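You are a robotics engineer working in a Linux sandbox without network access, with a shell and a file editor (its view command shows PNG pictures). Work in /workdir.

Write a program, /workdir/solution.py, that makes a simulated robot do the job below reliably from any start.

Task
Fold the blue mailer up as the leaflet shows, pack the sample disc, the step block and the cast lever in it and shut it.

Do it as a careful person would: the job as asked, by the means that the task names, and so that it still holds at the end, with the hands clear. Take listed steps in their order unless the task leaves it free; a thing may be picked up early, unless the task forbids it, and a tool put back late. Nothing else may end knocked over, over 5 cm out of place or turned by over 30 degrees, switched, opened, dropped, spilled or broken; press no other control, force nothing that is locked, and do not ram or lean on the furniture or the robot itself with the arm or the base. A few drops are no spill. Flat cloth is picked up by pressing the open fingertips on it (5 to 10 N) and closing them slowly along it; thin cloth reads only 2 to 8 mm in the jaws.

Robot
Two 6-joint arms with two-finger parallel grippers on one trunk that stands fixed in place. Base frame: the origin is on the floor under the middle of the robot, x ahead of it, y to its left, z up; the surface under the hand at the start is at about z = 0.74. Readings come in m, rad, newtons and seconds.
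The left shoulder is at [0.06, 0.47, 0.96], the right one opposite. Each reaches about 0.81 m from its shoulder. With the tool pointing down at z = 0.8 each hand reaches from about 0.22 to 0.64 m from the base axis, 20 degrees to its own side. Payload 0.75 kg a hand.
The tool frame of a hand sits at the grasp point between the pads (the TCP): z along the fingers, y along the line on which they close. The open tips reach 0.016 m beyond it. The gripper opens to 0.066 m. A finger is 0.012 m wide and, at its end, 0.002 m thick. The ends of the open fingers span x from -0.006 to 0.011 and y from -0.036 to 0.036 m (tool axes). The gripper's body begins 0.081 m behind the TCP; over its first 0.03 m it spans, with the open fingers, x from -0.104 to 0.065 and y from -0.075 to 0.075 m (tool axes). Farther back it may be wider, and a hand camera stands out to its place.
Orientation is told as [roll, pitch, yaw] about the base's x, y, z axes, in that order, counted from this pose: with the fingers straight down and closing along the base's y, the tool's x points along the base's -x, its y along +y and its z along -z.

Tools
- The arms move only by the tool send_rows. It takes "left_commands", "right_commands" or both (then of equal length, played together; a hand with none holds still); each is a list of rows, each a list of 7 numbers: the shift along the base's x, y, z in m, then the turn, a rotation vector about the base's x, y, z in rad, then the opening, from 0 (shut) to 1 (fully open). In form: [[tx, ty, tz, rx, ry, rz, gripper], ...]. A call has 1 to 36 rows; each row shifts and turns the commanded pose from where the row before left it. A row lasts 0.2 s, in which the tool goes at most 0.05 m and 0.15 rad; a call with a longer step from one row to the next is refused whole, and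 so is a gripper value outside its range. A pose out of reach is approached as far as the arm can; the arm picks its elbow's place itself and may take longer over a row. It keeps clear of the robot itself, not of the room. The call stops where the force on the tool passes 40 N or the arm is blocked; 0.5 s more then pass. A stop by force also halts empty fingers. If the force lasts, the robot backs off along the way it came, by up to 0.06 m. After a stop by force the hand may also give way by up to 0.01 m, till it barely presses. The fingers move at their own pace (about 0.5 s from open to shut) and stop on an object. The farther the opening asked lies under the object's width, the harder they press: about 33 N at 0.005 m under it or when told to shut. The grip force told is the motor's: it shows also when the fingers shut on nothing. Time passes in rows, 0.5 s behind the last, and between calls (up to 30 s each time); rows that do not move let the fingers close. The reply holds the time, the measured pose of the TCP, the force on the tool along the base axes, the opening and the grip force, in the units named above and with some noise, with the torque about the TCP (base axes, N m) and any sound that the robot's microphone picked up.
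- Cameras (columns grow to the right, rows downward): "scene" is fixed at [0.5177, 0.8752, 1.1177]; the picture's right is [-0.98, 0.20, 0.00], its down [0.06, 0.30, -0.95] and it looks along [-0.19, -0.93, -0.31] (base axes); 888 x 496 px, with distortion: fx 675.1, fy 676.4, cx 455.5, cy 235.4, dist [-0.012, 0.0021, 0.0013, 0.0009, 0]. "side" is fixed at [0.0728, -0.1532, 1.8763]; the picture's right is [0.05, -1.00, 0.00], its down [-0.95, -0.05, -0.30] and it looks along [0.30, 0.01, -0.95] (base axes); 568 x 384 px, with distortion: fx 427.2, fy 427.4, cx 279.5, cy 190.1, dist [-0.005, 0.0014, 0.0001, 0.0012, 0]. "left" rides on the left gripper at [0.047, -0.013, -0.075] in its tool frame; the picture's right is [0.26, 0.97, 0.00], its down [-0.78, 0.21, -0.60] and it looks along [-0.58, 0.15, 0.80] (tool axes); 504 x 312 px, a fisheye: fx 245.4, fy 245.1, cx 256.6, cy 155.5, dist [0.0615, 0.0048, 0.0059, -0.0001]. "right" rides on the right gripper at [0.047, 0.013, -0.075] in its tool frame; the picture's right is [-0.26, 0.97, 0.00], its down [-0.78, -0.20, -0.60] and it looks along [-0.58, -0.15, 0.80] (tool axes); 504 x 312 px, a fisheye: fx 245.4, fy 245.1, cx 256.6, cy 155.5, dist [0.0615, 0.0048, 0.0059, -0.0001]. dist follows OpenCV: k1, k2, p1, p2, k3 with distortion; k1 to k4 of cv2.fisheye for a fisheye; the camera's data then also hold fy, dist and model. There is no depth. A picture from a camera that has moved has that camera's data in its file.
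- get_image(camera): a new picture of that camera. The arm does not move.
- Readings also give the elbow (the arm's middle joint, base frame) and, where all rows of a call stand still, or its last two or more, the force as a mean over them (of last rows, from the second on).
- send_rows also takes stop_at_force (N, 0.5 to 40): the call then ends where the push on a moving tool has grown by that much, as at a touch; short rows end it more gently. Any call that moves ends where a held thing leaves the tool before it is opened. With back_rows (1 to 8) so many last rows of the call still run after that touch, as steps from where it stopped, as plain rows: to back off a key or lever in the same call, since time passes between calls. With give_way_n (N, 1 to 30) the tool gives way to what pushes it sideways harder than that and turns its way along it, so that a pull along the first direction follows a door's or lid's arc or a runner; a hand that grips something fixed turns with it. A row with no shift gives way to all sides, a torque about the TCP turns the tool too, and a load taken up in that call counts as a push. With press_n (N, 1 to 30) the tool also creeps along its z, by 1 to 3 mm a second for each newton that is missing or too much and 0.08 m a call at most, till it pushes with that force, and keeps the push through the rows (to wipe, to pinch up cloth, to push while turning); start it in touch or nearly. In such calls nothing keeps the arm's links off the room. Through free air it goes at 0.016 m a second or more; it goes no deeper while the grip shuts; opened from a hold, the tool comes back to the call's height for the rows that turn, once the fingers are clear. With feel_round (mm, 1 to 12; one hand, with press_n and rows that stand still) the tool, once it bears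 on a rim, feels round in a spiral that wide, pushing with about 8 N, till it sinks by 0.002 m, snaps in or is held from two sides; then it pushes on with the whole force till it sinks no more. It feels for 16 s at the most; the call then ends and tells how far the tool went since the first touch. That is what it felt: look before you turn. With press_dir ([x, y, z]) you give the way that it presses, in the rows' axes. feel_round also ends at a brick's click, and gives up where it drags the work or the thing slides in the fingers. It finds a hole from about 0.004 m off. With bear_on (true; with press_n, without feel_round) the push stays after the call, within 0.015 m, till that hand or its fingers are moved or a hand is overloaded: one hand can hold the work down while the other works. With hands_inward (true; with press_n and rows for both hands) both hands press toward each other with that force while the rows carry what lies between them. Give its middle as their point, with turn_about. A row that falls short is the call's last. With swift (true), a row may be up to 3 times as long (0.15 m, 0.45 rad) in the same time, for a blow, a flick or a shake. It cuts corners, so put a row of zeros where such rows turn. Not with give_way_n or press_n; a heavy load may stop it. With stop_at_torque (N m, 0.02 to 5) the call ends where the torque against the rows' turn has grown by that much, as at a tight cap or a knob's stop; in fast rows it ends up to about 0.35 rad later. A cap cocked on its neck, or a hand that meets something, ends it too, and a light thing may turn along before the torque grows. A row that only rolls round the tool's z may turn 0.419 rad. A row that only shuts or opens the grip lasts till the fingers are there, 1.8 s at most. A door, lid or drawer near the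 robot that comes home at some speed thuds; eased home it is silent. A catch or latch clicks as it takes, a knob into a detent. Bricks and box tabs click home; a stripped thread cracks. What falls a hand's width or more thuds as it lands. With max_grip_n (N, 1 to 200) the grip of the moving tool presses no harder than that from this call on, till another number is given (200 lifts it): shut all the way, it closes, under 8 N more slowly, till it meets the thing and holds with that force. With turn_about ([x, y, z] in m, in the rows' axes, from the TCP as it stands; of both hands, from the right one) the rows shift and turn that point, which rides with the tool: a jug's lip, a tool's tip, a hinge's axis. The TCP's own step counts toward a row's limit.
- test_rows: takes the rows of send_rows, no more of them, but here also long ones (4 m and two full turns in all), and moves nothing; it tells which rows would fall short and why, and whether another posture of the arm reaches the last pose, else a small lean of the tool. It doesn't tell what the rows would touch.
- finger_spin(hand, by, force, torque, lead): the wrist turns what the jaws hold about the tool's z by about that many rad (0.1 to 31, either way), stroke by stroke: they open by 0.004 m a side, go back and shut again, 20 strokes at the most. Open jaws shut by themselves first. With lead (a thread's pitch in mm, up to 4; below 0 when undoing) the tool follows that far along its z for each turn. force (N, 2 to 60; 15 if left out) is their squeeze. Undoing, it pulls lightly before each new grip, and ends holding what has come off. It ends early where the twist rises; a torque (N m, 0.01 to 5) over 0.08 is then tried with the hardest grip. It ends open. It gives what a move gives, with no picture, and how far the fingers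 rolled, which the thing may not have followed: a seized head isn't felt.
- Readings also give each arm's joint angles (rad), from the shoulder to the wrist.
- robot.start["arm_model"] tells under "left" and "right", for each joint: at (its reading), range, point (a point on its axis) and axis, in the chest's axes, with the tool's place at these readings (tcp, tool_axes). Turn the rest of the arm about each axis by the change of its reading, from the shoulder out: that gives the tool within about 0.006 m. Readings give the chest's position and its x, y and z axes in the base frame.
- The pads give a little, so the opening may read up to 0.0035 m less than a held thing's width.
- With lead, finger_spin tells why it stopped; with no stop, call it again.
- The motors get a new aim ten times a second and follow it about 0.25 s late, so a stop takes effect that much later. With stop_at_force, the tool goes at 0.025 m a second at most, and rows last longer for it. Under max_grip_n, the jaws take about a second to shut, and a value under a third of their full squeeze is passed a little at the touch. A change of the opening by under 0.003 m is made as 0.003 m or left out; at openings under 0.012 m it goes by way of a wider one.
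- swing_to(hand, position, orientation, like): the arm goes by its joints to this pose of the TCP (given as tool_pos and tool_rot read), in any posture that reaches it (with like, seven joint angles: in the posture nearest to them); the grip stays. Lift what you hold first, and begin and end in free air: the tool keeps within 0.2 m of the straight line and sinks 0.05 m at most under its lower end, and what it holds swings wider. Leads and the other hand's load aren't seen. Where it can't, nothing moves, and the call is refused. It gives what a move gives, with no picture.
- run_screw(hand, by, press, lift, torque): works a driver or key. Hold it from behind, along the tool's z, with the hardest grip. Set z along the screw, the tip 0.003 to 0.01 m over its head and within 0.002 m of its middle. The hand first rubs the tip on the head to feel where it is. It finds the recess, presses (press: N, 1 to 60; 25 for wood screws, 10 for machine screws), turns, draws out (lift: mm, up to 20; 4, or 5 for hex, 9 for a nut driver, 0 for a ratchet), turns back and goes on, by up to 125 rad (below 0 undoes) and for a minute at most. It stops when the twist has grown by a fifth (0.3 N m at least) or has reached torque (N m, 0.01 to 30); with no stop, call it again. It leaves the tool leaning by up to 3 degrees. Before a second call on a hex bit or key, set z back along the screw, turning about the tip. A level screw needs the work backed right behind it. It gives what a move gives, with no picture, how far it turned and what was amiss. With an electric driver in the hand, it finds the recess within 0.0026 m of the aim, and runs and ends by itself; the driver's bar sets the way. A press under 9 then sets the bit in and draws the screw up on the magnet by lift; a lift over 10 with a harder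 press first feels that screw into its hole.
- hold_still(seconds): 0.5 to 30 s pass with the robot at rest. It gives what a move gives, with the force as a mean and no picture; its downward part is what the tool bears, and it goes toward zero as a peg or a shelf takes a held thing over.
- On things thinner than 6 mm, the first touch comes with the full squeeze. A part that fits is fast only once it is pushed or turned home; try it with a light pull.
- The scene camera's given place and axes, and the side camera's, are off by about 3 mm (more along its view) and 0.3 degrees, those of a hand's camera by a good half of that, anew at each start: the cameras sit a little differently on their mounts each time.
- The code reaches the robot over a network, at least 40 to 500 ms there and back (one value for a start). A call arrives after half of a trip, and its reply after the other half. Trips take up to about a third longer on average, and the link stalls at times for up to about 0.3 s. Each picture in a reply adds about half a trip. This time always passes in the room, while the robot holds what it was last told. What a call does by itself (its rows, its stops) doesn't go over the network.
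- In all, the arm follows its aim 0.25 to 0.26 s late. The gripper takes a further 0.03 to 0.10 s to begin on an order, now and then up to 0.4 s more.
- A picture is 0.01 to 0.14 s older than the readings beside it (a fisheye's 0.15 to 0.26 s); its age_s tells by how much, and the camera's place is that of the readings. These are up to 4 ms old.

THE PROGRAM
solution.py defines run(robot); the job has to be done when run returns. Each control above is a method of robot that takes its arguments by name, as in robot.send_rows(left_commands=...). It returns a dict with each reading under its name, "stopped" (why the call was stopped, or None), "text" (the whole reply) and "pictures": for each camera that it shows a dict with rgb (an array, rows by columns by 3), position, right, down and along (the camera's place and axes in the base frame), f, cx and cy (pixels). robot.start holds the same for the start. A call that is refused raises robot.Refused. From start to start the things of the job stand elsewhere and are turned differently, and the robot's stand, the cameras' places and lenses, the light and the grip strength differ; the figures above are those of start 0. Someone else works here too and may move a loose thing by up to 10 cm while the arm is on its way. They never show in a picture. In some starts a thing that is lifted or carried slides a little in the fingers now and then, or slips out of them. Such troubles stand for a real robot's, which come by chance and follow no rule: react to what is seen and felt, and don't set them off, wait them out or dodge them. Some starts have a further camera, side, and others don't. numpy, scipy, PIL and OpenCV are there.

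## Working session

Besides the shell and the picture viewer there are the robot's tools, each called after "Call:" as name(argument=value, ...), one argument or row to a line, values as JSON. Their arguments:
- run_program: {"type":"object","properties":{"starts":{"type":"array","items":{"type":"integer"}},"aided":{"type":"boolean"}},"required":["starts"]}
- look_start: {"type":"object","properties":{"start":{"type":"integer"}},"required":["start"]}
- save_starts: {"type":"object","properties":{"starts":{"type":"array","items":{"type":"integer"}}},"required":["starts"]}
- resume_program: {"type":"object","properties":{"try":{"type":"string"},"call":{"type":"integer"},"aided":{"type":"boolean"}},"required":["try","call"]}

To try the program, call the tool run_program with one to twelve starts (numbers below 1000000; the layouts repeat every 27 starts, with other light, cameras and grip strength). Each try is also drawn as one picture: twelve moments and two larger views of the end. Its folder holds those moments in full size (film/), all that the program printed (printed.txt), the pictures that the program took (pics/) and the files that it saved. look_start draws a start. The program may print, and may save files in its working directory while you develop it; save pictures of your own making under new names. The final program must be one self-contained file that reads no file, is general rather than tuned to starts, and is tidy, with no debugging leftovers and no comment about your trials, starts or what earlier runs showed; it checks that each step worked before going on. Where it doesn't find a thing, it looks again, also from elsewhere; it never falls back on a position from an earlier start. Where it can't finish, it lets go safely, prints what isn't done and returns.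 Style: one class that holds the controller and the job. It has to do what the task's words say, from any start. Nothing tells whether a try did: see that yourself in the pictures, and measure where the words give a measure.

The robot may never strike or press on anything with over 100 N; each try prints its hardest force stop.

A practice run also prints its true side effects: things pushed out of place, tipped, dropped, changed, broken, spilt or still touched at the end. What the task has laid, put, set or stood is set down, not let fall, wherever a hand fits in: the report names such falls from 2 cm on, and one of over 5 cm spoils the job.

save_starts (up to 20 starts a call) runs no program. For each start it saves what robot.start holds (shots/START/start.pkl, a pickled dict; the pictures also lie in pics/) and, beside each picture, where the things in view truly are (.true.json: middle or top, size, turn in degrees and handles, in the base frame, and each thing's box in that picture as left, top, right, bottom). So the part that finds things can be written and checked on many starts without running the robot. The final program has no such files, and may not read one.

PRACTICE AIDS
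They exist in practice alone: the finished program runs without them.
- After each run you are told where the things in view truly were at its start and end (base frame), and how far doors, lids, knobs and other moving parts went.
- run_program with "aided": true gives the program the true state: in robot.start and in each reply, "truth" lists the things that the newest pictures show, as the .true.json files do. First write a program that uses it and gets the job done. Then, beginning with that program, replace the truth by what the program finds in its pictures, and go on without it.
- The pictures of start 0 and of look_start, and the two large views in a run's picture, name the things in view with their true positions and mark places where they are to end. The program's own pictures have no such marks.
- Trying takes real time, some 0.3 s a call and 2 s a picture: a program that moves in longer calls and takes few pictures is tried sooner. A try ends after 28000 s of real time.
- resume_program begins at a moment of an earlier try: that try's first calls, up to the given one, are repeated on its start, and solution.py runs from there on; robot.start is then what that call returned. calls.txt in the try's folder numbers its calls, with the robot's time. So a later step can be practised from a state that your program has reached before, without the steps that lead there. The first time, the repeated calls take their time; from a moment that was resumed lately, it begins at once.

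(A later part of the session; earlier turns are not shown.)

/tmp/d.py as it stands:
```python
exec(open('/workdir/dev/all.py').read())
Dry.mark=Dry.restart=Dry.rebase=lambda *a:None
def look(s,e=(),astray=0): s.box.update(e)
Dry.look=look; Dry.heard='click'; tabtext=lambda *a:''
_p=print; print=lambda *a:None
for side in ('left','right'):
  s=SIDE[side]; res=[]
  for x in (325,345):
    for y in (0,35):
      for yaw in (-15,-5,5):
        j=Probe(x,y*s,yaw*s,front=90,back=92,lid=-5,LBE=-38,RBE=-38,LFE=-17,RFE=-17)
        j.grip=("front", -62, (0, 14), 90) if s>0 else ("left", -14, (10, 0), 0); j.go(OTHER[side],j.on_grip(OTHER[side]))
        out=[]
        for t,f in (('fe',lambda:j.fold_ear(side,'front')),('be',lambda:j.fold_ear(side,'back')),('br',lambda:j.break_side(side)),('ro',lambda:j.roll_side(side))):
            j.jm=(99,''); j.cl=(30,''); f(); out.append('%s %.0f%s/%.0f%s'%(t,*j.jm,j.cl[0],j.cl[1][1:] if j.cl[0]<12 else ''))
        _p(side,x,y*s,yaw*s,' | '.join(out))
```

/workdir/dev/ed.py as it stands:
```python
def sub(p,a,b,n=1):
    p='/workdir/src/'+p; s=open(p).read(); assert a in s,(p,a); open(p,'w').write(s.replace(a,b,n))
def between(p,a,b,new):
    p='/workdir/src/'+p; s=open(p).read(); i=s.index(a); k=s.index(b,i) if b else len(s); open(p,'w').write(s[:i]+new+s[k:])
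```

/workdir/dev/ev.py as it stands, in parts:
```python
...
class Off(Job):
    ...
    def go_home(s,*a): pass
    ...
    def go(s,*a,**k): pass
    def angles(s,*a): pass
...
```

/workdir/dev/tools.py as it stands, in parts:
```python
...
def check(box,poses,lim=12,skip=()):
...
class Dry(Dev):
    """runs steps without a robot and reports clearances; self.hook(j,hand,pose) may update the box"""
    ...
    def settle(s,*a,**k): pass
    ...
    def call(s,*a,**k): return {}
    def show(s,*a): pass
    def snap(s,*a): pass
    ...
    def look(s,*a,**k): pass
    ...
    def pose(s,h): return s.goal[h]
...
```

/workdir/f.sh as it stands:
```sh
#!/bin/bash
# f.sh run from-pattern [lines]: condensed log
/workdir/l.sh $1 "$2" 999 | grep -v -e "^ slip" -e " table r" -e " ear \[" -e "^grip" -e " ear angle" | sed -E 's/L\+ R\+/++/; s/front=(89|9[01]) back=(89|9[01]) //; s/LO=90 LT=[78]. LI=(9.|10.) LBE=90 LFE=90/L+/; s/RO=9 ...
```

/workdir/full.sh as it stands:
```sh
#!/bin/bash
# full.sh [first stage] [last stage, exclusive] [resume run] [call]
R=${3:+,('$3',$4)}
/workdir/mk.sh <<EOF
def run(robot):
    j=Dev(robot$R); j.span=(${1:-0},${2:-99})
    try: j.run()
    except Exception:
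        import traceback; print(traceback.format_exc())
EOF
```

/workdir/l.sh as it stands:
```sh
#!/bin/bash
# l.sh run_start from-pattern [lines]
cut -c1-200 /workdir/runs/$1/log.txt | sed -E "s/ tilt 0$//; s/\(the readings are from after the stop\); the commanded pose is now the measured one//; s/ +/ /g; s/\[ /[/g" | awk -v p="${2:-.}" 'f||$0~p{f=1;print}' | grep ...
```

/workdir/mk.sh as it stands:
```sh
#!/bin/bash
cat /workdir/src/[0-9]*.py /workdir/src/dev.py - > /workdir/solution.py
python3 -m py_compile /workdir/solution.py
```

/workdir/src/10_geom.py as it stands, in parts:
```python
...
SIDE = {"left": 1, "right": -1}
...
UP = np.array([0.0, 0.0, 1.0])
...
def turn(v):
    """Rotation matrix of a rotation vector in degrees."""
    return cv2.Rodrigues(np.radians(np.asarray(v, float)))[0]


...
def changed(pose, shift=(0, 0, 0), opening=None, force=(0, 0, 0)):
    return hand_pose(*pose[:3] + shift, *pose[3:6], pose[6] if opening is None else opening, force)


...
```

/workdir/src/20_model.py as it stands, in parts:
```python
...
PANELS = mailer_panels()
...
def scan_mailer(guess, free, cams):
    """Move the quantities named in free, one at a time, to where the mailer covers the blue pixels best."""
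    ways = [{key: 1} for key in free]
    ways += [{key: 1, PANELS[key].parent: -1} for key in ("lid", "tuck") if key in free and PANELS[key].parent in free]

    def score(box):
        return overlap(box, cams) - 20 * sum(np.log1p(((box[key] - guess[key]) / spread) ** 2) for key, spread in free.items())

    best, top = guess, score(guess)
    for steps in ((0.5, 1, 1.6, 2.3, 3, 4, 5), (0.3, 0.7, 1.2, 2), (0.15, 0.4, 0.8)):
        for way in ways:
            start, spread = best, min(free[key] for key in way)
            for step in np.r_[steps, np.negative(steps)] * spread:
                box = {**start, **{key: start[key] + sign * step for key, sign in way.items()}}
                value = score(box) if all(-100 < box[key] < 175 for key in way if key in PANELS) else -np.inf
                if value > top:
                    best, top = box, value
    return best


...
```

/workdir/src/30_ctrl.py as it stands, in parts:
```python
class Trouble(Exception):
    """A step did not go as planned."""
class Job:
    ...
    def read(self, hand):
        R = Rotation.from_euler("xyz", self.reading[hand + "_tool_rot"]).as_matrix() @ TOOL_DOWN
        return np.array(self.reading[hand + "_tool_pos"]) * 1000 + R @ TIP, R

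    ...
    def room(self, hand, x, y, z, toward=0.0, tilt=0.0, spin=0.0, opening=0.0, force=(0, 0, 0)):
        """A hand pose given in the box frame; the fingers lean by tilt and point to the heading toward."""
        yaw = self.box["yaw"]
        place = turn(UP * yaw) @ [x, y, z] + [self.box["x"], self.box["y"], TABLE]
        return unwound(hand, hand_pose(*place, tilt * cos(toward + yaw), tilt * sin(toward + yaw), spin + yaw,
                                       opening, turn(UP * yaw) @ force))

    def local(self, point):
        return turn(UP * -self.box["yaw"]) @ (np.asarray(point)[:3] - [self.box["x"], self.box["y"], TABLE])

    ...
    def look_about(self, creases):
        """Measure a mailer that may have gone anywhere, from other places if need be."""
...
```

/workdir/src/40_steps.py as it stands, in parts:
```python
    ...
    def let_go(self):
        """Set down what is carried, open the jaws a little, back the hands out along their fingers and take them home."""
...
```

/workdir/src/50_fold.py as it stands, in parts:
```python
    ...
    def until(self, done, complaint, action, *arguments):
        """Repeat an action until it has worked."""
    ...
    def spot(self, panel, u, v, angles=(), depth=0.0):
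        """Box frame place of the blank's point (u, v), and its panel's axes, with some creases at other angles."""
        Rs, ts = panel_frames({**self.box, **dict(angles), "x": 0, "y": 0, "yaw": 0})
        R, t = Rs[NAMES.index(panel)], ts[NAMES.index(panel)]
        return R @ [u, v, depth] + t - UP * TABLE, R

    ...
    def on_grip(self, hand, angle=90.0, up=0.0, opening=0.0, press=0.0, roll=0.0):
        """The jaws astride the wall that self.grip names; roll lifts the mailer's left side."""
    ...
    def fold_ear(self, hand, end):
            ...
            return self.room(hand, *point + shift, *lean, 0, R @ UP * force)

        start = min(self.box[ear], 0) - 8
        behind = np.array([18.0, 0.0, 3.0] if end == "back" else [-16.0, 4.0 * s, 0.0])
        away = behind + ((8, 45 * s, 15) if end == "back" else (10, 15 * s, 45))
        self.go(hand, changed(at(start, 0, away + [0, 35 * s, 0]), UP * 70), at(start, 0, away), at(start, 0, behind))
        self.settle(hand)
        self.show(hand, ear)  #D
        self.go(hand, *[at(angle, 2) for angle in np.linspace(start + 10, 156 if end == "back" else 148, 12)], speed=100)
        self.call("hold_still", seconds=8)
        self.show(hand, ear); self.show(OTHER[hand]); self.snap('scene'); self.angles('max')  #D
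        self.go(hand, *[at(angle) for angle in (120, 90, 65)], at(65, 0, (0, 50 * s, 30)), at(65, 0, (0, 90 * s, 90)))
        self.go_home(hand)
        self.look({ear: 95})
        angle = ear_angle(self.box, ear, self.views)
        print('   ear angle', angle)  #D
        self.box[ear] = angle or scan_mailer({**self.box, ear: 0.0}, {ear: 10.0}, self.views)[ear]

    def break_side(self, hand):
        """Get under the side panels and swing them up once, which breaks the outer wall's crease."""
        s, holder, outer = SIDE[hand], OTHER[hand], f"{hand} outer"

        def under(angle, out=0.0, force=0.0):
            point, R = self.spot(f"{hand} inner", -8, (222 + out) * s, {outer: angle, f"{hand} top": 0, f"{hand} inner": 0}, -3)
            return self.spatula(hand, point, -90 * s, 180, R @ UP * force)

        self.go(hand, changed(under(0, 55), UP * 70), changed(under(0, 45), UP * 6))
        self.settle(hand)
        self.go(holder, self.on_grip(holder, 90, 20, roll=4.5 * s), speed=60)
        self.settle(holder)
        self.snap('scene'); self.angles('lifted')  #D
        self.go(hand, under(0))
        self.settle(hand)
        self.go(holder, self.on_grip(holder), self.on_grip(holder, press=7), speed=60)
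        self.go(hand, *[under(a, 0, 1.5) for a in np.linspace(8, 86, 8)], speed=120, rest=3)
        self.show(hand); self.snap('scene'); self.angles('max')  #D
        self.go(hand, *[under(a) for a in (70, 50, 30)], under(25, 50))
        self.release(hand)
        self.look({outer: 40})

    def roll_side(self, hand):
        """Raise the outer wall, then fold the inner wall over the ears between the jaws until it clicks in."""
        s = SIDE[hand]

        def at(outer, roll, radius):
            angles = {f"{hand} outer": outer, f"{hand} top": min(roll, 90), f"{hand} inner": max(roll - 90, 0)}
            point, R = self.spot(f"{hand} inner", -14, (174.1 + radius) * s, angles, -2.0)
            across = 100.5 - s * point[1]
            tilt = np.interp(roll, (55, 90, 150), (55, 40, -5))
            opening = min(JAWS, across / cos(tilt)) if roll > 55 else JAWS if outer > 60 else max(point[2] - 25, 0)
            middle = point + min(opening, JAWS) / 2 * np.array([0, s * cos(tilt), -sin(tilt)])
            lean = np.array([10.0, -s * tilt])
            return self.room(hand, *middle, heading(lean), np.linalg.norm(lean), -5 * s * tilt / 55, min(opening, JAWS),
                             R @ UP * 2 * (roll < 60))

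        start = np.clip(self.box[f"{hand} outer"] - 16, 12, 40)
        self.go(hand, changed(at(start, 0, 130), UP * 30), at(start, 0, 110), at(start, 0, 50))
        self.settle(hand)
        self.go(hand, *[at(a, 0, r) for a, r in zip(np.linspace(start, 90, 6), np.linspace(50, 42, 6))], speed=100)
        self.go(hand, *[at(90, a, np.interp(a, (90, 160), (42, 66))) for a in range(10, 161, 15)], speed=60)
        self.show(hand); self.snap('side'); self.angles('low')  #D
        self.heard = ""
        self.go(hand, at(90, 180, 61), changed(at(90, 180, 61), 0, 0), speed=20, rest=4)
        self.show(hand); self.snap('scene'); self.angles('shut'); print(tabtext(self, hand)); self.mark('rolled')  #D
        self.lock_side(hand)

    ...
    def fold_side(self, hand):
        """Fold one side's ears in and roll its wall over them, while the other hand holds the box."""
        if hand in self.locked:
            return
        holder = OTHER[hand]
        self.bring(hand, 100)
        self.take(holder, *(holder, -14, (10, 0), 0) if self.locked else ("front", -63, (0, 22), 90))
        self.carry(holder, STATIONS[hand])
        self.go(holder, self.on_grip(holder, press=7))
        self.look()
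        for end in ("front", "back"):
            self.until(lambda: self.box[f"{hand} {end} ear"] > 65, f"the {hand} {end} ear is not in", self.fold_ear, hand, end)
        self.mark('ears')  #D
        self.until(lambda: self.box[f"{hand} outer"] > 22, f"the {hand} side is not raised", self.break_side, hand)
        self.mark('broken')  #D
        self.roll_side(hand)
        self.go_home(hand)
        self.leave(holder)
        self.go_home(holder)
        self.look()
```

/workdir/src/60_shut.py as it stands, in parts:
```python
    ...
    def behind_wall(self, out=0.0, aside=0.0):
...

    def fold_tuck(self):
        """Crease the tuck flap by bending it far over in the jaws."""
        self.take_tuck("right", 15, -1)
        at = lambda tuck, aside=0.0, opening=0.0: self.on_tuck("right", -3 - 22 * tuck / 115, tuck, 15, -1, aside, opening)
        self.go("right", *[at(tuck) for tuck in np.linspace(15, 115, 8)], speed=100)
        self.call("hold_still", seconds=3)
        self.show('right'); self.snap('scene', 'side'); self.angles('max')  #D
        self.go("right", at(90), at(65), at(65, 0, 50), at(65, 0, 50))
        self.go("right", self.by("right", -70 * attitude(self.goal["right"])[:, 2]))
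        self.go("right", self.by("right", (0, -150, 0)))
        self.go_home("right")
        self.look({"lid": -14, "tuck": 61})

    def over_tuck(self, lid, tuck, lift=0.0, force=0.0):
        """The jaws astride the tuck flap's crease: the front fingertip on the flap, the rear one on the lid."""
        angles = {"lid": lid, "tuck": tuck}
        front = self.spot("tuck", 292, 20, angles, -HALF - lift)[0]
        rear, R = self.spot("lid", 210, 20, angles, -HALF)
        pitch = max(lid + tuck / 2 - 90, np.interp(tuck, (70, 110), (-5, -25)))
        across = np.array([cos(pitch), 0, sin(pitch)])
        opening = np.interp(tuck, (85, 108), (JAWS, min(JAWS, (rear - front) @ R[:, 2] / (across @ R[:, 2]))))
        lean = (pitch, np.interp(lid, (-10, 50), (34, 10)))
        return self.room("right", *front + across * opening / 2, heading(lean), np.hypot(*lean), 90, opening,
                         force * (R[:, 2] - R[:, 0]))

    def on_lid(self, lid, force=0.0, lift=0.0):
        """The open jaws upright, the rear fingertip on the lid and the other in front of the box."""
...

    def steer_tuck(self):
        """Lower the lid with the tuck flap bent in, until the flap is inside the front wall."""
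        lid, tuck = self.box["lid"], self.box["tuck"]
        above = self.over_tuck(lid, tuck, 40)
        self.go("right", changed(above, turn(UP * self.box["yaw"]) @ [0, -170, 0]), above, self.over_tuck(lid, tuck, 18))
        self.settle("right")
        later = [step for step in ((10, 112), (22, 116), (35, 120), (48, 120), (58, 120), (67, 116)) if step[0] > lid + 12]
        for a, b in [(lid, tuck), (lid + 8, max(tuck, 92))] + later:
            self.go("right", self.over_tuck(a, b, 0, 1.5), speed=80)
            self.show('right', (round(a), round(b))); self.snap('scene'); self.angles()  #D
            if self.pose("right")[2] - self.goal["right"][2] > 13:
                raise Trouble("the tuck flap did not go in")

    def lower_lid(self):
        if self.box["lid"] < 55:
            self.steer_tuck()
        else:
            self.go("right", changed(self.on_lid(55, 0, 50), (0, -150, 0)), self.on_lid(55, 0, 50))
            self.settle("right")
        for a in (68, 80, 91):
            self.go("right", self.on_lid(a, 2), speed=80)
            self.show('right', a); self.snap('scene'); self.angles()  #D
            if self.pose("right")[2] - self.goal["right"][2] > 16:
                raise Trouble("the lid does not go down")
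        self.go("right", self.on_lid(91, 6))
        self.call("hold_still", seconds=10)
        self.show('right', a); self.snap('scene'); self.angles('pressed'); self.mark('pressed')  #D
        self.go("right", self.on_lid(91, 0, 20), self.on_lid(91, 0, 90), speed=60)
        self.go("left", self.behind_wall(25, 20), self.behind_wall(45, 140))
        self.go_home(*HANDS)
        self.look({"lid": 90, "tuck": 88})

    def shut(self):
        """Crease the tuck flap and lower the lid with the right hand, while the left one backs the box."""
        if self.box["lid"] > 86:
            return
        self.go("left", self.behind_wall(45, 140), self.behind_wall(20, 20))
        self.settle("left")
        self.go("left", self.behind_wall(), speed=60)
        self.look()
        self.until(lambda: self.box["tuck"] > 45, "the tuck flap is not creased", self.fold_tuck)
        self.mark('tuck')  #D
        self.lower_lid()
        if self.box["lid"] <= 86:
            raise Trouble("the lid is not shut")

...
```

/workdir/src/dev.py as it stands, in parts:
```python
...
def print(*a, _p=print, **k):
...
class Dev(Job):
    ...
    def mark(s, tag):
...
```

```bash
cd /workdir; cat > /tmp/e.py <<'EOF'
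exec(open('/workdir/dev/ed.py').read())
# fix 2
sub('50_fold.py','''    def break_side(self, hand):''','''    def square_back_wall(self, hand):
        """Nudge the back wall upright by the lid's wing, so that its ear lies level."""
        s = SIDE[hand]

        def at(back, lid, aside=0.0):
            point = self.spot(f"{hand} wing", 200, (122 + aside) * s, {"back": back, "lid": lid}, -6)[0]
            return self.room(hand, *point, -95 * s, 50, -90 * s)

        back, lid = self.box["back"] - 10, self.box["lid"]
        self.go(hand, at(back, lid, 100), at(back, lid))
        self.go(hand, at(97, lid + 8), speed=70, rest=2)
        self.show(hand); self.snap('scene'); self.angles('nudged')  #D
        self.go(hand, at(back + 8, lid), at(back + 8, lid, 100))
        self.go_home(hand)
        self.look({"back": 91})

    def break_side(self, hand):''')
sub('50_fold.py','''        self.mark('ears')  #D
''','''        self.mark('ears')  #D
        self.until(lambda: self.box["back"] > 86, "the back wall leans out", self.square_back_wall, hand)
''')
sub('50_fold.py','156 if end == "back" else 148, 12','152 if end == "back" else 148, 12')
# fix 1
sub('60_shut.py','front = self.spot("tuck", 292, 20, angles','front = self.spot("tuck", np.interp(lid, (60, 75), (292, 279)), 20, angles')
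between('60_shut.py','    def steer_tuck(self):','        self.go("right", self.on_lid(91, 6))','''    def tuck_inside(self):
        return self.box["tuck"] > 80 and self.spot("tuck", 313, 0)[0][2] < 70

    def reopen_lid(self):
        """Swing the lid back with the fingertips under the tuck flap."""
        def at(lid, aside=0.0):
            return self.room("right", *self.spot("tuck", 277, -58 - aside, {"lid": lid}, 20)[0], 90, 62, 90)

        lid = self.box["lid"]
        self.go("right", changed(at(lid, 130), UP * 40), at(lid, 60))
        self.settle("right")
        self.go("right", *[at(angle) for angle in np.linspace(lid, -42, 10)], speed=100)
        self.call("hold_still", seconds=5)
        self.show('right'); self.snap('scene'); self.angles('reopened')  #D
        self.go("right", at(-15), at(15), at(15, 110))
        self.go_home("right")
        self.look({"lid": 5, "tuck": 55})

    def steer_tuck(self):
        """Lower the lid with the tuck flap bent in, until the flap is well inside the front wall."""
        lid, tuck = self.box["lid"], self.box["tuck"]
        above = self.over_tuck(lid, tuck, 40)
        self.go("right", changed(above, turn(UP * self.box["yaw"]) @ [0, -170, 0]), above, self.over_tuck(lid, tuck, 18))
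        self.settle("right")
        steps = ((10, 112), (22, 116), (35, 120), (48, 120), (58, 120), (67, 116), (74, 110))
        for a, b in [(lid, tuck), (lid + 8, max(tuck, 92))] + [step for step in steps if step[0] > lid + 12]:
            self.go("right", self.over_tuck(a, b, 0, 1.5), speed=80)
            if self.pose("right")[2] - self.goal["right"][2] > 14:
                raise Trouble("the tuck flap did not go in")
            if a == 48:
                self.settle("right", within=3, tries=2)
            self.show('right', (round(a), round(b))); self.snap('scene'); self.angles()  #D

    def lower_lid(self):
        if self.tuck_inside():
            self.go("right", changed(self.on_lid(55, 0, 50), (0, -150, 0)), self.on_lid(55, 0, 50))
            self.settle("right")
        else:
            self.steer_tuck()
        for a in (76, 84, 91):
            self.go("right", self.on_lid(a, 2), speed=80)
            self.show('right', a); self.snap('scene'); self.angles()  #D
            if self.pose("right")[2] - self.goal["right"][2] > 16:
                raise Trouble("the lid does not go down")
''')
sub('60_shut.py','''        self.until(lambda: self.box["tuck"] > 45,''','''        self.until(lambda: self.box["lid"] < 25 or self.tuck_inside(), "the lid does not open again", self.reopen_lid)
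        self.until(lambda: self.box["tuck"] > 38,''')
EOF
python3 /tmp/e.py; cat > /tmp/a.py <<'EOF'
exec(open('/workdir/dev/ev.py').read())
print(open('/workdir/dev/tools.py').read().split('s.goal.update(tg)')[1])
j=Dry(345,15,-15,front=90,back=83,lid=-18,LBE=92,LFE=90,RBE=-44,RFE=-30); j.grip=("front",-63,(0,22),90); j.goal['right']=j.on_grip('right')
j.square_back_wall('left')
print('reopen')
j=Dry(328,-55,12,front=90,back=90,lid=55,tuck=55,LBE=90,LFE=90,RBE=90,RFE=90,LO=90,LT=82,LI=98,RO=90,RT=82,RI=98,LW=97,RW=97); j.goal['left']=j.behind_wall()
def hook(j,h,p):
    q=j.local(p)
    if q[1]>-70: j.box['lid']=max(-35,min(j.box['lid'],min(np.arange(-45,56.),key=lambda a:np.linalg.norm(j.spot('tuck',277,-58,{'lid':a},20)[0]-q))+3))
    if q[1]<-100 and j.box['lid']<0: j.box['lid']=5
j.hook=hook
j.reopen_lid()
EOF
python3 /tmp/a.py
```

```text
        return True
    def settle(s,*a,**k): pass
    def land(s,*a,**k): return True
    def call(s,*a,**k): return {}
    def show(s,*a): pass
    def snap(s,*a): pass
    def angles(s,*a): pass
    def look(s,*a,**k): pass
    def restart(s,*a): pass
    def pose(s,h): return s.goal[h]
    def width(s,h): return 2.0
class Probe(Dry):
    """silent: worst joint margin and hand-hand / platform gap over the key poses"""
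    def __init__(s,*a,**k): Dry.__init__(s,*a,**k); s.jm=(99,''); s.cl=(30,''); s.tag=''
    def move(s,paths,**o):
        for k in range(max(map(len,paths.values()))):
            old=dict(s.goal); s.goal.update({h:np.array(p[min(k,len(p)-1)],float) for h,p in paths.items()})
            for h in paths:
                j=joints(h,s.goal[h]); t=s.tag+h[0]
                s.jm=min(s.jm,((606-j['reach'])/3,t+'R'),(81-j['upper'],t+'u'),(j['pitch']-20,t+'p'),(178-abs(j['r2']),t+'r2'),(170-abs(j['r1']),t+'r1'))
                for kk,g in gaps(None,s.goal,h,s.cl[0]).items():
                    if 'table' not in kk: s.cl=min(s.cl,(g,t+':'+kk))
        return True
    def text(s): return 'joint %.0f %s  gap %.0f %s'%(*s.jm,*s.cl)

l [126 222 121]  
l [126 122 121]  f/LW:1
l [ 63 122 139]  f/LW:-13
l [109 122 129]  f/LW:-13
l [109 222 129]  f/LW:-6
l [-99 310 210]  
reopen
r [ -55 -188  151]  
r [ -55 -118  111]  
r [-55 -58 111]  f/tuck:-13 f/lid:-0 f/RW:5
r [-45 -58 132]  f/tuck:-16 f/lid:2 f/RW:5
r [-32 -58 151]  f/tuck:-14 f/lid:6 f/RW:6
r [-15 -58 167]  f/tuck:-16 f/lid:8 f/RW:7
r [  5 -58 180]  f/tuck:-16 f/lid:10 f/RW:10
r [ 26 -58 189]  f/tuck:-16 f/lid:12 f/RW:12
r [ 49 -58 193]  f/tuck:-15 f/lid:14 f/RW:14
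r [ 72 -58 193]  f/tuck:-15 f/lid:14
r [ 95 -58 189]  f/tuck:-13 f/RW:14
r [116 -58 181]  f/lid:11 f/tuck:-12 f/RW:12
r [ 60 -58 194]  f/tuck:-2 f/RW:9
r [ -1 -58 177]  f/RW:14
r [  -1 -168  177]  
r [ -57 -279  210]  
```

```bash
cd /workdir; sed -i 's/277, -58 - aside, {"lid": lid}, 20)/277, -66 - aside, {"lid": lid}, 22)/; s/np.linspace(lid, -42, 10)/np.linspace(lid, -32, 10)/' src/60_shut.py; cat > /tmp/a.py <<'EOF'
exec(open('/workdir/dev/ev.py').read())
j=job(328,-55,12,front=90,back=90,lid=55,tuck=55,LBE=90,LFE=90,RBE=90,RFE=90,LO=90,LT=82,LI=98,RO=90,RT=82,RI=98,LW=97,RW=97)
for a in (55,0,-25,-32,-42):
    j.box['lid']=a; print(a,check(j.box,{'left':j.behind_wall(),'right':j.room('right',*j.spot('tuck',277,-66,{},22)[0],90,62,90)},15))
EOF
python3 /tmp/a.py; ./full.sh 9 99 082_start1 678; grep -n "^678\|^ *678" runs/082_start1/calls.txt | cut -c1-200
```

```text
55 [l R521 u69 r-73 p70 r84] f+1/back:-1 f-1/back:-2 f-1/lid:11 f-1/LO:8 f-1/LT:13 f-1/LI:11 f-1/LBE:9 f-1/LW:15 [r R310 u33 r91 p57 r-147] f+1/tuck:-6 f-1/lid:1 f-1/tuck:-3 f-1/RW:6
0 [l R521 u69 r-73 p70 r84] f+1/back:-1 f-1/back:-2 f-1/lid:10 f-1/LO:8 f-1/LT:13 f-1/LI:11 f-1/LBE:9 f-1/LW:12 [r R394 u31 r75 p62 r-122] f+1/tuck:-0 f+1/RW:13 f-1/tuck:-6 f-1/RW:11
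-25 [l R521 u69 r-73 p70 r84] f+1/back:-1 f-1/back:-2 f-1/lid:9 f-1/LO:8 f-1/LT:13 f-1/LI:11 f-1/LBE:9 f-1/LW:11 rail/lid:14 rail/LW:13 [r R445 u38 r72 p65 r-116] f+1/tuck:8 f+1/RW:12 f-1/tuck:-3 f-1/RW:13
-32 [l R521 u69 r-73 p70 r84] f+1/back:-1 f-1/back:-2 f-1/lid:5 f-1/LO:8 f-1/LT:13 f-1/LI:11 f-1/LBE:9 f-1/LW:8 rail/lid:11 rail/LW:10 d405/lid:12 d405/tuck:12 [r R459 u41 r71 p66 r-115] f+1/tuck:11 f+1/RW:12 f-1/tuck:-1 f-1/RW:13
-42 [l R521 u69 r-73 p70 r84] f+1/back:-1 f-1/back:-2 f-1/lid:-3 f-1/LO:8 f-1/LT:13 f-1/LI:11 f-1/LBE:9 f-1/LW:-0 rail/lid:7 rail/LW:7 d405/lid:-8 d405/tuck:-8 d405/LW:-1 [r R477 u44 r70 p67 r-114] f+1/RW:11 f-1/tuck:3 f-1/RW:13
678:678 1157.9 s get_image  File "/workdir/solution.py", line 1638
    j=Dev(robot,($3,678)); j.span=(9,99)
                 ^
SyntaxError: invalid syntax
```

```bash
cd /workdir; sed -i 's|^R=.*|R=""; [ -n "$3" ] \&\& R=",(\\"$3\\",$4)"|' full.sh; ./full.sh 9 99 082_start1 678; tail -6 solution.py
```

```text
    return o
def run(robot):
    j=Dev(robot,("082_start1",678)); j.span=(9,99)
    try: j.run()
    except Exception:
        import traceback; print(traceback.format_exc())
```

Call:
resume_program(
  try="082_start1",
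  call=678,
  aided=true,
)

```text
start 1: the program ran to its end; ended at 1253 s after 66 calls; force stops 0; side effects: none; picture: runs/085_start1/film.png
truly, at the start (base frame, m): blue mailer middle [0.299, -0.071, 0.741], turned -57.0 degrees; sample disc middle [0.287, 0.283, 0.748], turned 29.0 degrees; blue mailer inside top [0.302, -0.069, 0.743], turned -57.0 degrees; step block middle [0.617, 0.078, 0.748], turned -27.0 degrees; cast lever middle [0.459, -0.33, 0.748], turned 65.0 degrees; blue mailer left back ear middle [0.31, 0.083, 0.741], turned to 0.0 degrees (shut 90.0, open 0.0); blue mailer left lid wing middle [0.396, 0.128, 0.741], turned to 0.0 degrees (shut 90.0, open 0.0); blue mailer left outer wall middle [0.226, 0.04, 0.741], turned to 0.0 degrees (shut 90.0, open 0.0); blue mailer back wall middle [0.379, -0.018, 0.741], turned to -0.0 degrees (shut 90.0, open 0.0); blue mailer left wall top middle [0.205, 0.071, 0.741], turned to 0.0 degrees (shut 90.0, open 0.0); blue mailer right outer wall middle [0.372, -0.182, 0.741], turned to 0.0 degrees (shut 90.0, open 0.0); blue mailer lid middle [0.458, 0.034, 0.741], turned to -0.0 degrees (shut 90.0, open 0.0); blue mailer right wall top middle [0.393, -0.214, 0.741], turned to 0.0 degrees (shut 90.0, open 0.0); blue mailer right inner wall middle [0.413, -0.245, 0.741], turned to 0.0 degrees (shut 90.0, open 0.0); blue mailer left inner wall middle [0.184, 0.103, 0.741], turned to 0.0 degrees (shut 90.0, open 0.0); blue mailer right front ear middle [0.287, -0.226, 0.741], turned to -0.0 degrees (shut 90.0, open 0.0)
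truly, at the end (base frame, m): blue mailer middle [0.33, -0.035, 0.741], turned -57.0 degrees; sample disc middle [0.32, -0.042, 0.751], turned 136.0 degrees; blue mailer inside top [0.334, -0.033, 0.743], turned -57.0 degrees; step block middle [0.313, 0.006, 0.751], turned -146.0 degrees; blue mailer right wall top middle [0.383, -0.115, 0.811], turned to 80.2 degrees (shut 90.0, open 0.0); blue mailer right front ear middle [0.354, -0.134, 0.775], turned to 89.6 degrees (shut 90.0, open 0.0); blue mailer right outer wall middle [0.384, -0.118, 0.776], turned to 89.7 degrees (shut 90.0, open 0.0); blue mailer right inner wall middle [0.38, -0.112, 0.778], turned to 99.1 degrees (shut 90.0, open 0.0); blue mailer right lid wing middle [0.377, -0.105, 0.783], turned to 97.7 degrees (shut 90.0, open 0.0); blue mailer right back ear middle [0.41, -0.097, 0.774], turned to 89.6 degrees (shut 90.0, open 0.0); blue mailer front wall middle [0.279, -0.069, 0.776], turned to 89.3 degrees (shut 90.0, open 0.0); blue mailer tuck flap middle [0.281, -0.068, 0.775], turned to 88.5 degrees (shut 90.0, open 0.0); blue mailer lid middle [0.331, -0.035, 0.808], turned to 91.1 degrees (shut 90.0, open 0.0); blue mailer left wall top middle [0.278, 0.044, 0.811], turned to 80.1 degrees (shut 90.0, open 0.0); blue mailer left back ear middle [0.306, 0.062, 0.774], turned to 89.6 degrees (shut 90.0, open 0.0); blue mailer left outer wall middle [0.276, 0.047, 0.776], turned to 89.7 degrees (shut 90.0, open 0.0)
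truly, parts that move: blue mailer left back ear turns from 90 (shut) to 0 (open) degrees: 0 at the start, -76.1 to 152.5 on the way, 89.6 at the end; blue mailer left lid wing turns from 90 (shut) to 0 (open) degrees: 0 at the start, 0 to 171.5 on the way, 95.1 at the end; blue mailer left outer wall turns from 90 (shut) to 0 (open) degrees: 0 at the start, 0 to 90.3 on the way, 89.7 at the end; blue mailer back wall turns from 90 (shut) to 0 (open) degrees: -0 at the start, -0 to 161.6 on the way, 91.1 at the end; blue mailer left wall top turns from 90 (shut) to 0 (open) degrees: 0 at the start, 0 to 91 on the way, 80.1 at the end; blue mailer right outer wall turns from 90 (shut) to 0 (open) degrees: 0 at the start, 0 to 90.3 on the way, 89.7 at the end; blue mailer lid turns from 90 (shut) to 0 (open) degrees: -0 at the start, -43.2 to 91.1 on the way, 91.1 at the end; blue mailer right wall top turns from 90 (shut) to 0 (open) degrees: 0 at the start, 0 to 98.7 on the way, 80.2 at the end
```

```bash
cd /workdir; ./f.sh 085_start1 . 60 150
```

```text
resumed; hands differ by [-0.1 0.1 0.1] [0.4 -0.5 -1.1]
683 look (326,-60,12.9) lid=55 tuck=54 L+ LW=96 R+ RW=99 [292 0.86 x1] d(-1.8,-2.5,-0.1) 
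689 r at [93.6 -67.2 182.6] err [-1. -1.2 -5.9] F [2.9 0.3 -0.7] w 0.0
690 reopened TRUE (329,-42,23.0) lid=33 L+ LW=95 RT=80 RI=99 RBE=90 RW=98
694 look (329,-45,22.3) lid=35 tuck=54 L+ LW=96 R+ RW=99 [372 0.93 x1] d(-0.4,-2.8,-0.7) 
700 r at [94.9 -68. 186.1] err [0.3 -2. -2.2] F [2.9 0.3 -0.8] w 0.0
701 reopened TRUE (339,-44,39.0) back=89 lid=-5 tuck=53 L+ LW=95 RT=80 RI=99 RBE=90 RW=97
705 look (320,-44,34.1) lid=14 tuck=53 L+ LW=97 R+ RW=99 [414 0.90 x1] d(-1.0,-2.5,-0.9) 
==== MARK tuck 707 t 1205.3
712 (14, 53) r at [27.9 19.8 194.4] err [-0.7 -0.2 -7.4] F [-5. -1.5 -0.7] w 65.9
713 TRUE (321,-41,35.0) back=90 lid=16 tuck=60 L+ LW=95 RT=80 RI=99 RBE=90 RW=98
714 (22, 92) r at [5.3 21. 156.2] err [-3.6 1. -1.7] F [5.7 1.2 -1.4] w 62.3
715 TRUE (321,-41,35.0) back=90 lid=27 tuck=88 L+ LW=95 RT=80 RI=99 RBE=90 RW=98
716 (35, 120) r at [-7.9 21.3 132.9] err [-4. 1.3 -0.7] F [-0.5 -0.5 -1.5] w 42.2
717 TRUE (329,-36,33.0) lid=45 tuck=103 L+ LW=95 RI=99 RBE=90 RW=98
720 (48, 120) r at [-18.4 21. 117.4] err [-2. 1. 0.2] F [4.8 0.4 -0.8] w 42.9
721 TRUE (330,-35,33.0) lid=55 tuck=101 L+ LW=95 RI=99 RBE=90 RW=98
722 (58, 120) r at [-20.9 18.8 106.8] err [2.4 -1.2 3.8] F [-1. -1.6 -1.6] w 43.5
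723 TRUE (331,-35,33.0) lid=60 tuck=104 L+ LW=95 RI=99 RBE=90 RW=98
724 (67, 116) r at [-26.8 17. 97.3] err [5. -3. 3.8] F [-2.3 -1.4 -1.7] w 39.7
725 TRUE (331,-35,33.0) lid=66 tuck=104 L+ LW=95 RI=99 RBE=90 RW=98
726 (74, 110) r at [-33.5 14.6 89.4] err [5.3 -5.4 3.7] F [-0.1 0.9 -1.6] w 37.2
727 TRUE (331,-35,33.0) lid=72 tuck=103 L+ LW=95 RT=80 RBE=90 RW=98
728 76 r at [-42.3 15.7 93.4] err [3.7 -4.3 2.6] F [1.9 1. -2.4] w 65.5
729 TRUE (331,-35,33.0) lid=74 tuck=102 L+ LW=95 RI=99 RBE=90 RW=98
730 84 r at [-43.6 16. 82.9] err [4.5 -4. 2.7] F [0.5 0.2 -2.9] w 65.5
731 TRUE (331,-35,33.0) lid=81 tuck=97 L+ LW=95 RT=80 RBE=90 RW=98
732 91 r at [-44.5 16.1 74. ] err [4.2 -3.9 3.2] F [0.3 1. -3.6] w 65.5
733 TRUE (331,-35,33.0) lid=88 tuck=92 L+ LW=95 RT=80 RBE=90 RFE=90 RW=98
735 91 r at [-46.4 15.1 68.6] err [2.3 -4.9 -2.2] F [-0.7 0.1 -5.4] w 65.5
736 pressed TRUE (331,-35,33.0) lid=91 tuck=88 L+ LW=95 RBE=90 RFE=90 RW=98
==== MARK pressed 736 t 1241.5
742 look (330,-39,32.4) lid=91 tuck=90 L+ LW=97 R+ RW=99 [790 0.90 x1] d(-0.2,-4.1,-0.6) 
==== MARK shutting the lid 744 t 1252.5
```

```bash
cd /workdir; cat > /tmp/e.py <<'EOF'
exec(open('/workdir/dev/ed.py').read())
sub('60_shut.py','''        self.go("left", self.behind_wall(45, 140), self.behind_wall(20, 20))
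        self.settle("left")
        self.go("left", self.behind_wall(), speed=60)
        self.look()
''','''        self.back_up()
''')
sub('60_shut.py','''    def fold_tuck(self):''','''    def back_up(self):
        """Put the left fingertips behind the box, so that it cannot slide away."""
        self.go("left", self.behind_wall(45, 140), self.behind_wall(20, 20))
        self.settle("left")
        self.go("left", self.behind_wall(), speed=60)
        self.look()

    def fold_tuck(self):''')
sub('60_shut.py','''        self.look({"lid": 5, "tuck": 55})
''','''        self.look({"lid": 20, "tuck": 55}, 14)
        self.back_up()
''')
EOF
python3 /tmp/e.py; ./mk.sh <<'EOF'
def run(robot):
    j=Dev(robot,('082_start4',341))
    try:
        j.until(lambda: j.box["back"] > 86, "the back wall leans out", j.square_back_wall, 'left')
        j.roll_side('left')
    except Exception:
        import traceback; print(traceback.format_exc())
EOF
```

```text
(no output)
```

Call:
resume_program(
  try="082_start4",
  call=341,
  aided=true,
)

```text
start 4: the program ran to its end; ended at 610 s after 25 calls; force stops 0; side effects: labbox front is still touched; picture: runs/086_start4/film.png
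truly, at the start (base frame, m): blue mailer middle [0.274, 0.095, 0.741], turned -112.0 degrees; sample disc middle [0.45, 0.246, 0.748], turned -95.0 degrees; blue mailer inside top [0.278, 0.093, 0.743], turned -112.0 degrees; step block middle [0.588, 0.322, 0.748], turned -4.0 degrees; cast lever middle [0.459, -0.178, 0.748], turned 12.0 degrees; blue mailer right back ear middle [0.317, -0.054, 0.741], turned to 0.0 degrees (shut 90.0, open 0.0); blue mailer right lid wing middle [0.41, -0.08, 0.741], turned to 0.0 degrees (shut 90.0, open 0.0); blue mailer back wall middle [0.364, 0.059, 0.741], turned to -0.0 degrees (shut 90.0, open 0.0); blue mailer right outer wall middle [0.226, -0.029, 0.741], turned to 0.0 degrees (shut 90.0, open 0.0); blue mailer right wall top middle [0.212, -0.064, 0.741], turned to 0.0 degrees (shut 90.0, open 0.0); blue mailer lid middle [0.452, 0.025, 0.741], turned to -0.0 degrees (shut 90.0, open 0.0); blue mailer right inner wall middle [0.198, -0.099, 0.741], turned to 0.0 degrees (shut 90.0, open 0.0); blue mailer left inner wall middle [0.351, 0.288, 0.741], turned to 0.0 degrees (shut 90.0, open 0.0); blue mailer left wall top middle [0.337, 0.254, 0.741], turned to 0.0 degrees (shut 90.0, open 0.0); blue mailer tuck flap middle [0.536, -0.009, 0.741], turned to -0.0 degrees (shut 90.0, open 0.0); blue mailer left outer wall middle [0.323, 0.218, 0.741], turned to 0.0 degrees (shut 90.0, open 0.0)
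truly, at the end (base frame, m): blue mailer middle [0.341, 0.023, 0.742], turned -104.0 degrees; sample disc middle [0.322, 0.441, 0.748], turned 25.0 degrees; blue mailer inside top [0.345, 0.022, 0.743], turned -104.0 degrees; step block middle [0.422, 0.442, 0.748], turned 0.0 degrees; cast lever middle [0.427, -0.437, 0.748], turned 180.0 degrees; blue mailer right front ear middle [0.238, -0.073, 0.774], turned to -32.6 degrees (shut 90.0, open 0.0); blue mailer front wall middle [0.281, 0.038, 0.776], turned to 89.8 degrees (shut 90.0, open 0.0); blue mailer left lid wing middle [0.441, 0.113, 0.87], turned to 0.1 degrees (shut 90.0, open 0.0); blue mailer left wall top middle [0.364, 0.115, 0.812], turned to 80.4 degrees (shut 90.0, open 0.0); blue mailer right outer wall middle [0.308, -0.106, 0.742], turned to 0.6 degrees (shut 90.0, open 0.0); blue mailer left outer wall middle [0.365, 0.118, 0.777], turned to 89.7 degrees (shut 90.0, open 0.0); blue mailer left inner wall middle [0.363, 0.111, 0.779], turned to 98.9 degrees (shut 90.0, open 0.0); blue mailer left front ear middle [0.331, 0.123, 0.776], turned to 89.7 degrees (shut 90.0, open 0.0); blue mailer left back ear middle [0.396, 0.107, 0.775], turned to 89.6 degrees (shut 90.0, open 0.0); blue mailer right wall top middle [0.299, -0.143, 0.742], turned to 0.5 degrees (shut 90.0, open 0.0); blue mailer back wall middle [0.4, 0.008, 0.777], turned to 90.8 degrees (shut 90.0, open 0.0)
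truly, parts that move: blue mailer right back ear turns from 90 (shut) to 0 (open) degrees: 0 at the start, -72.7 to 0.3 on the way, -38.6 at the end; blue mailer right lid wing turns from 90 (shut) to 0 (open) degrees: 0 at the start, 0 to 7.3 on the way, 0.6 at the end; blue mailer back wall turns from 90 (shut) to 0 (open) degrees: -0 at the start, -0 to 160.5 on the way, 90.8 at the end; blue mailer right outer wall turns from 90 (shut) to 0 (open) degrees: 0 at the start, -0.1 to 1.9 on the way, 0.6 at the end; blue mailer right wall top turns from 90 (shut) to 0 (open) degrees: 0 at the start, -0.1 to 0.6 on the way, 0.5 at the end; blue mailer lid turns from 90 (shut) to 0 (open) degrees: -0 at the start, -37.1 to 8.8 on the way, -12.4 at the end; blue mailer right inner wall turns from 90 (shut) to 0 (open) degrees: 0 at the start, -0.1 to 0.4 on the way, 0.4 at the end; blue mailer left inner wall turns from 90 (shut) to 0 (open) degrees: 0 at the start, -0.1 to 109.4 on the way, 98.9 at the end
```

```bash
cd /workdir; ./f.sh 086_start4 . 60 150
```

```text
resumed; hands differ by [-0.3 0.1 0. ] [-0.1 -0.1 0.2]
343 l at [56.3 125.9 132.8] err [-3. 3.9 -6.6] F [-6.2 -0.5 1.5] w 0.0
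344 nudged TRUE (341,20,-15.0) front=92 back=92 lid=-4 LO=37 LBE=91 LW=10 RFE=-32 tilt 3
348 look (346,19,-14.7) front=87 back=93 lid=-14 LO=39 LBE=96 LFE=96 RBE=-42 RFE=-30 [425 0.93 x1] d(5.2,-0.9,0.3) LBE=91
355 l at [-15.6 84.9 9.1] err [-1.6 1.2 -1.3] F [2.9 -0.3 -3.2] w 33.8
356 low TRUE (341,20,-15.0) LO=90 LT=98 LI=63 LBE=90 LFE=90 RFE=-33
357 l at [-14.2 94.1 9.1] err [-0.2 -0.8 -0.6] F [-3.6 4.3 -0.4] w 8.7
358 shut TRUE (342,20,-15.0) L+ RFE=-33
90.3 71.8 108.3 tab 91.86 2.42
==== MARK rolled 358 t 596.3
361 16 l at [-19.7 96.4 18.5] err [-5.5 2.3 -7.5] F [-1. 3.1 0. ] w 9.1
 # 362 ['heard: click, click']
362 l at [-21.1 97.1 14.6] err [-1.4 0.7 2.1] F [5.3 -1.4 -27.2] w 9.1
90.3 80.8 99.5 tab 91.86 1.37 heard: click, click
```

```bash
cd /workdir; cat > /tmp/e.py <<'EOF'
exec(open('/workdir/dev/ed.py').read())
sub('50_fold.py','at(97, lid + 8), speed=70','at(94, lid + 4), speed=70')
between('50_fold.py','''        start = np.clip(self.box[f"{hand} outer"] - 16, 12, 40)''','''        self.show(hand); self.snap('side'); self.angles('low')''','''        creases = [f"{hand} {part}" for part in ("outer", "top", "inner")]
        start = np.clip(self.box[creases[0]] - 16, 12, 40)
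        curled = sum(self.box[crease] for crease in creases) > 75
        if curled:
            self.go(hand, *[changed(at(90, 55, 42), turn(UP * self.box["yaw"]) @ [0, out * s, 0]) for out in (140, 70)])
            self.settle(hand)
        else:
            self.go(hand, changed(at(start, 0, 130), UP * 30), at(start, 0, 110), at(start, 0, 50))
            self.settle(hand)
            self.go(hand, *[at(a, 0, r) for a, r in zip(np.linspace(start, 90, 6), np.linspace(50, 42, 6))], speed=100)
        self.box.update(zip(creases, (52.0, 38.0, 70.0)))  # where the wall springs back to unless its tabs take
        self.go(hand, *[at(90, a, np.interp(a, (90, 160), (42, 66))) for a in range(55 if curled else 10, 161, 15)], speed=60)
''')
sub('20_model.py','''                value = score(box) if all(-100 < box[key] < 175 for key in way if key in PANELS) else -np.inf
''','''                possible = all(-100 < box[key] < (100 if "outer" in key else 175) for key in way if key in PANELS)
                value = score(box) if possible else -np.inf
''')
EOF
python3 /tmp/e.py; ./f.sh 082_start4 "MARK rolled" 26 150 | grep -n "TROUBLE\|look\|click"; ./mk.sh <<'EOF'
def run(robot):
    j=Dev(robot,('082_start4',373)); j.box.update({'left outer':52.,'left top':38.,'left inner':70.})
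    try:
        j.let_go(); j.look_about(['left outer','left top','left inner'])
        j.span=(4,5); j.run()
    except Exception:
        import traceback; print(traceback.format_exc())
EOF
```

```text
14:folding the left side: the left side's tabs did not click in
15:==== TROUBLE 373
16:381 look (344,28,-11.7) front=91 back=84 lid=-16 LO=177 LT=4 LBE=96 LFE=96 RBE=-39 RFE=-31 [637 0.86 x1] d(4.2,-1.0,0.3) LO=52 LT=38 LI=71 LBE=88 LFE=
18:396 look (346,15,-15.0) front=90 back=85 lid=-16 LO=178 LT=4 LBE=96 LFE=96 RBE=-39 RFE=-31 [336 0.83 x1] d(4.6,-0.2,0.0) LI=71 LFE=90
23:==== TROUBLE 402
24:410 look (339,-11,-15.4) lid=-16 LO=177 LT=4 LBE=96 LFE=96 RBE=-38 RFE=-32 [627 0.84 x1] d(4.2,-1.2,-0.4) LO=52 LT=27 LI=71
26:426 look (346,15,-15.7) lid=-16 LO=178 LT=4 LBE=96 LFE=96 RBE=-38 RFE=-31 [323 0.81 x1] d(5.4,0.2,0.3) LBE=91
```

Call:
resume_program(
  try="082_start4",
  call=373,
  aided=true,
)

```text
start 4: the program ran to its end; ended at 975 s after 250 calls; force stops 0; side effects: none; picture: runs/087_start4/film.png
truly, at the start (base frame, m): blue mailer middle [0.274, 0.095, 0.741], turned -112.0 degrees; sample disc middle [0.45, 0.246, 0.748], turned -95.0 degrees; blue mailer inside top [0.278, 0.093, 0.743], turned -112.0 degrees; step block middle [0.588, 0.322, 0.748], turned -4.0 degrees; cast lever middle [0.459, -0.178, 0.748], turned 12.0 degrees; blue mailer right back ear middle [0.317, -0.054, 0.741], turned to 0.0 degrees (shut 90.0, open 0.0); blue mailer right lid wing middle [0.41, -0.08, 0.741], turned to 0.0 degrees (shut 90.0, open 0.0); blue mailer back wall middle [0.364, 0.059, 0.741], turned to -0.0 degrees (shut 90.0, open 0.0); blue mailer right outer wall middle [0.226, -0.029, 0.741], turned to 0.0 degrees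 (shut 90.0, open 0.0); blue mailer right wall top middle [0.212, -0.064, 0.741], turned to 0.0 degrees (shut 90.0, open 0.0); blue mailer lid middle [0.452, 0.025, 0.741], turned to -0.0 degrees (shut 90.0, open 0.0); blue mailer right inner wall middle [0.198, -0.099, 0.741], turned to 0.0 degrees (shut 90.0, open 0.0); blue mailer left inner wall middle [0.351, 0.288, 0.741], turned to 0.0 degrees (shut 90.0, open 0.0); blue mailer left wall top middle [0.337, 0.254, 0.741], turned to 0.0 degrees (shut 90.0, open 0.0); blue mailer tuck flap middle [0.536, -0.009, 0.741], turned to -0.0 degrees (shut 90.0, open 0.0); blue mailer left outer wall middle [0.323, 0.218, 0.741], turned to 0.0 degrees (shut 90.0, open 0.0)
truly, at the end (base frame, m): blue mailer middle [0.321, 0.013, 0.741], turned -104.0 degrees; sample disc middle [0.322, 0.441, 0.748], turned 25.0 degrees; blue mailer inside top [0.324, 0.012, 0.743], turned -104.0 degrees; step block middle [0.422, 0.442, 0.748], turned 0.0 degrees; cast lever middle [0.427, -0.437, 0.748], turned 180.0 degrees; blue mailer right lid wing middle [0.375, -0.116, 0.868], turned to 0.4 degrees (shut 90.0, open 0.0); blue mailer left wall top middle [0.354, 0.151, 0.799], turned to 31.5 degrees (shut 90.0, open 0.0); blue mailer left inner wall middle [0.347, 0.121, 0.816], turned to 73.0 degrees (shut 90.0, open 0.0); blue mailer right inner wall middle [0.271, -0.189, 0.743], turned to 0.8 degrees (shut 90.0, open 0.0); blue mailer left lid wing middle [0.429, 0.103, 0.868], turned to -0.1 degrees (shut 90.0, open 0.0); blue mailer left outer wall middle [0.349, 0.13, 0.769], turned to 51.4 degrees (shut 90.0, open 0.0); blue mailer right back ear middle [0.37, -0.119, 0.774], turned to -36.3 degrees (shut 90.0, open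 0.0); blue mailer right wall top middle [0.28, -0.153, 0.742], turned to 0.7 degrees (shut 90.0, open 0.0); blue mailer left front ear middle [0.31, 0.114, 0.775], turned to 89.4 degrees (shut 90.0, open 0.0); blue mailer left back ear middle [0.378, 0.097, 0.776], turned to 89.2 degrees (shut 90.0, open 0.0); blue mailer right outer wall middle [0.289, -0.116, 0.742], turned to 0.1 degrees (shut 90.0, open 0.0)
truly, parts that move: blue mailer right back ear turns from 90 (shut) to 0 (open) degrees: 0 at the start, -38.6 to 0 on the way, -36.3 at the end; blue mailer right lid wing turns from 90 (shut) to 0 (open) degrees: 0 at the start, 0 to 0.6 on the way, 0.4 at the end; blue mailer back wall turns from 90 (shut) to 0 (open) degrees: -0 at the start, -0 to 92.1 on the way, 89.4 at the end; blue mailer right outer wall turns from 90 (shut) to 0 (open) degrees: 0 at the start, 0 to 3.6 on the way, 0.1 at the end; blue mailer right wall top turns from 90 (shut) to 0 (open) degrees: 0 at the start, 0 to 1.9 on the way, 0.7 at the end; blue mailer lid turns from 90 (shut) to 0 (open) degrees: -0 at the start, -15.3 to -0 on the way, -14.4 at the end; blue mailer right inner wall turns from 90 (shut) to 0 (open) degrees: 0 at the start, 0 to 0.9 on the way, 0.8 at the end; blue mailer left inner wall turns from 90 (shut) to 0 (open) degrees: 0 at the start, 0 to 121.3 on the way, 73 at the end
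```

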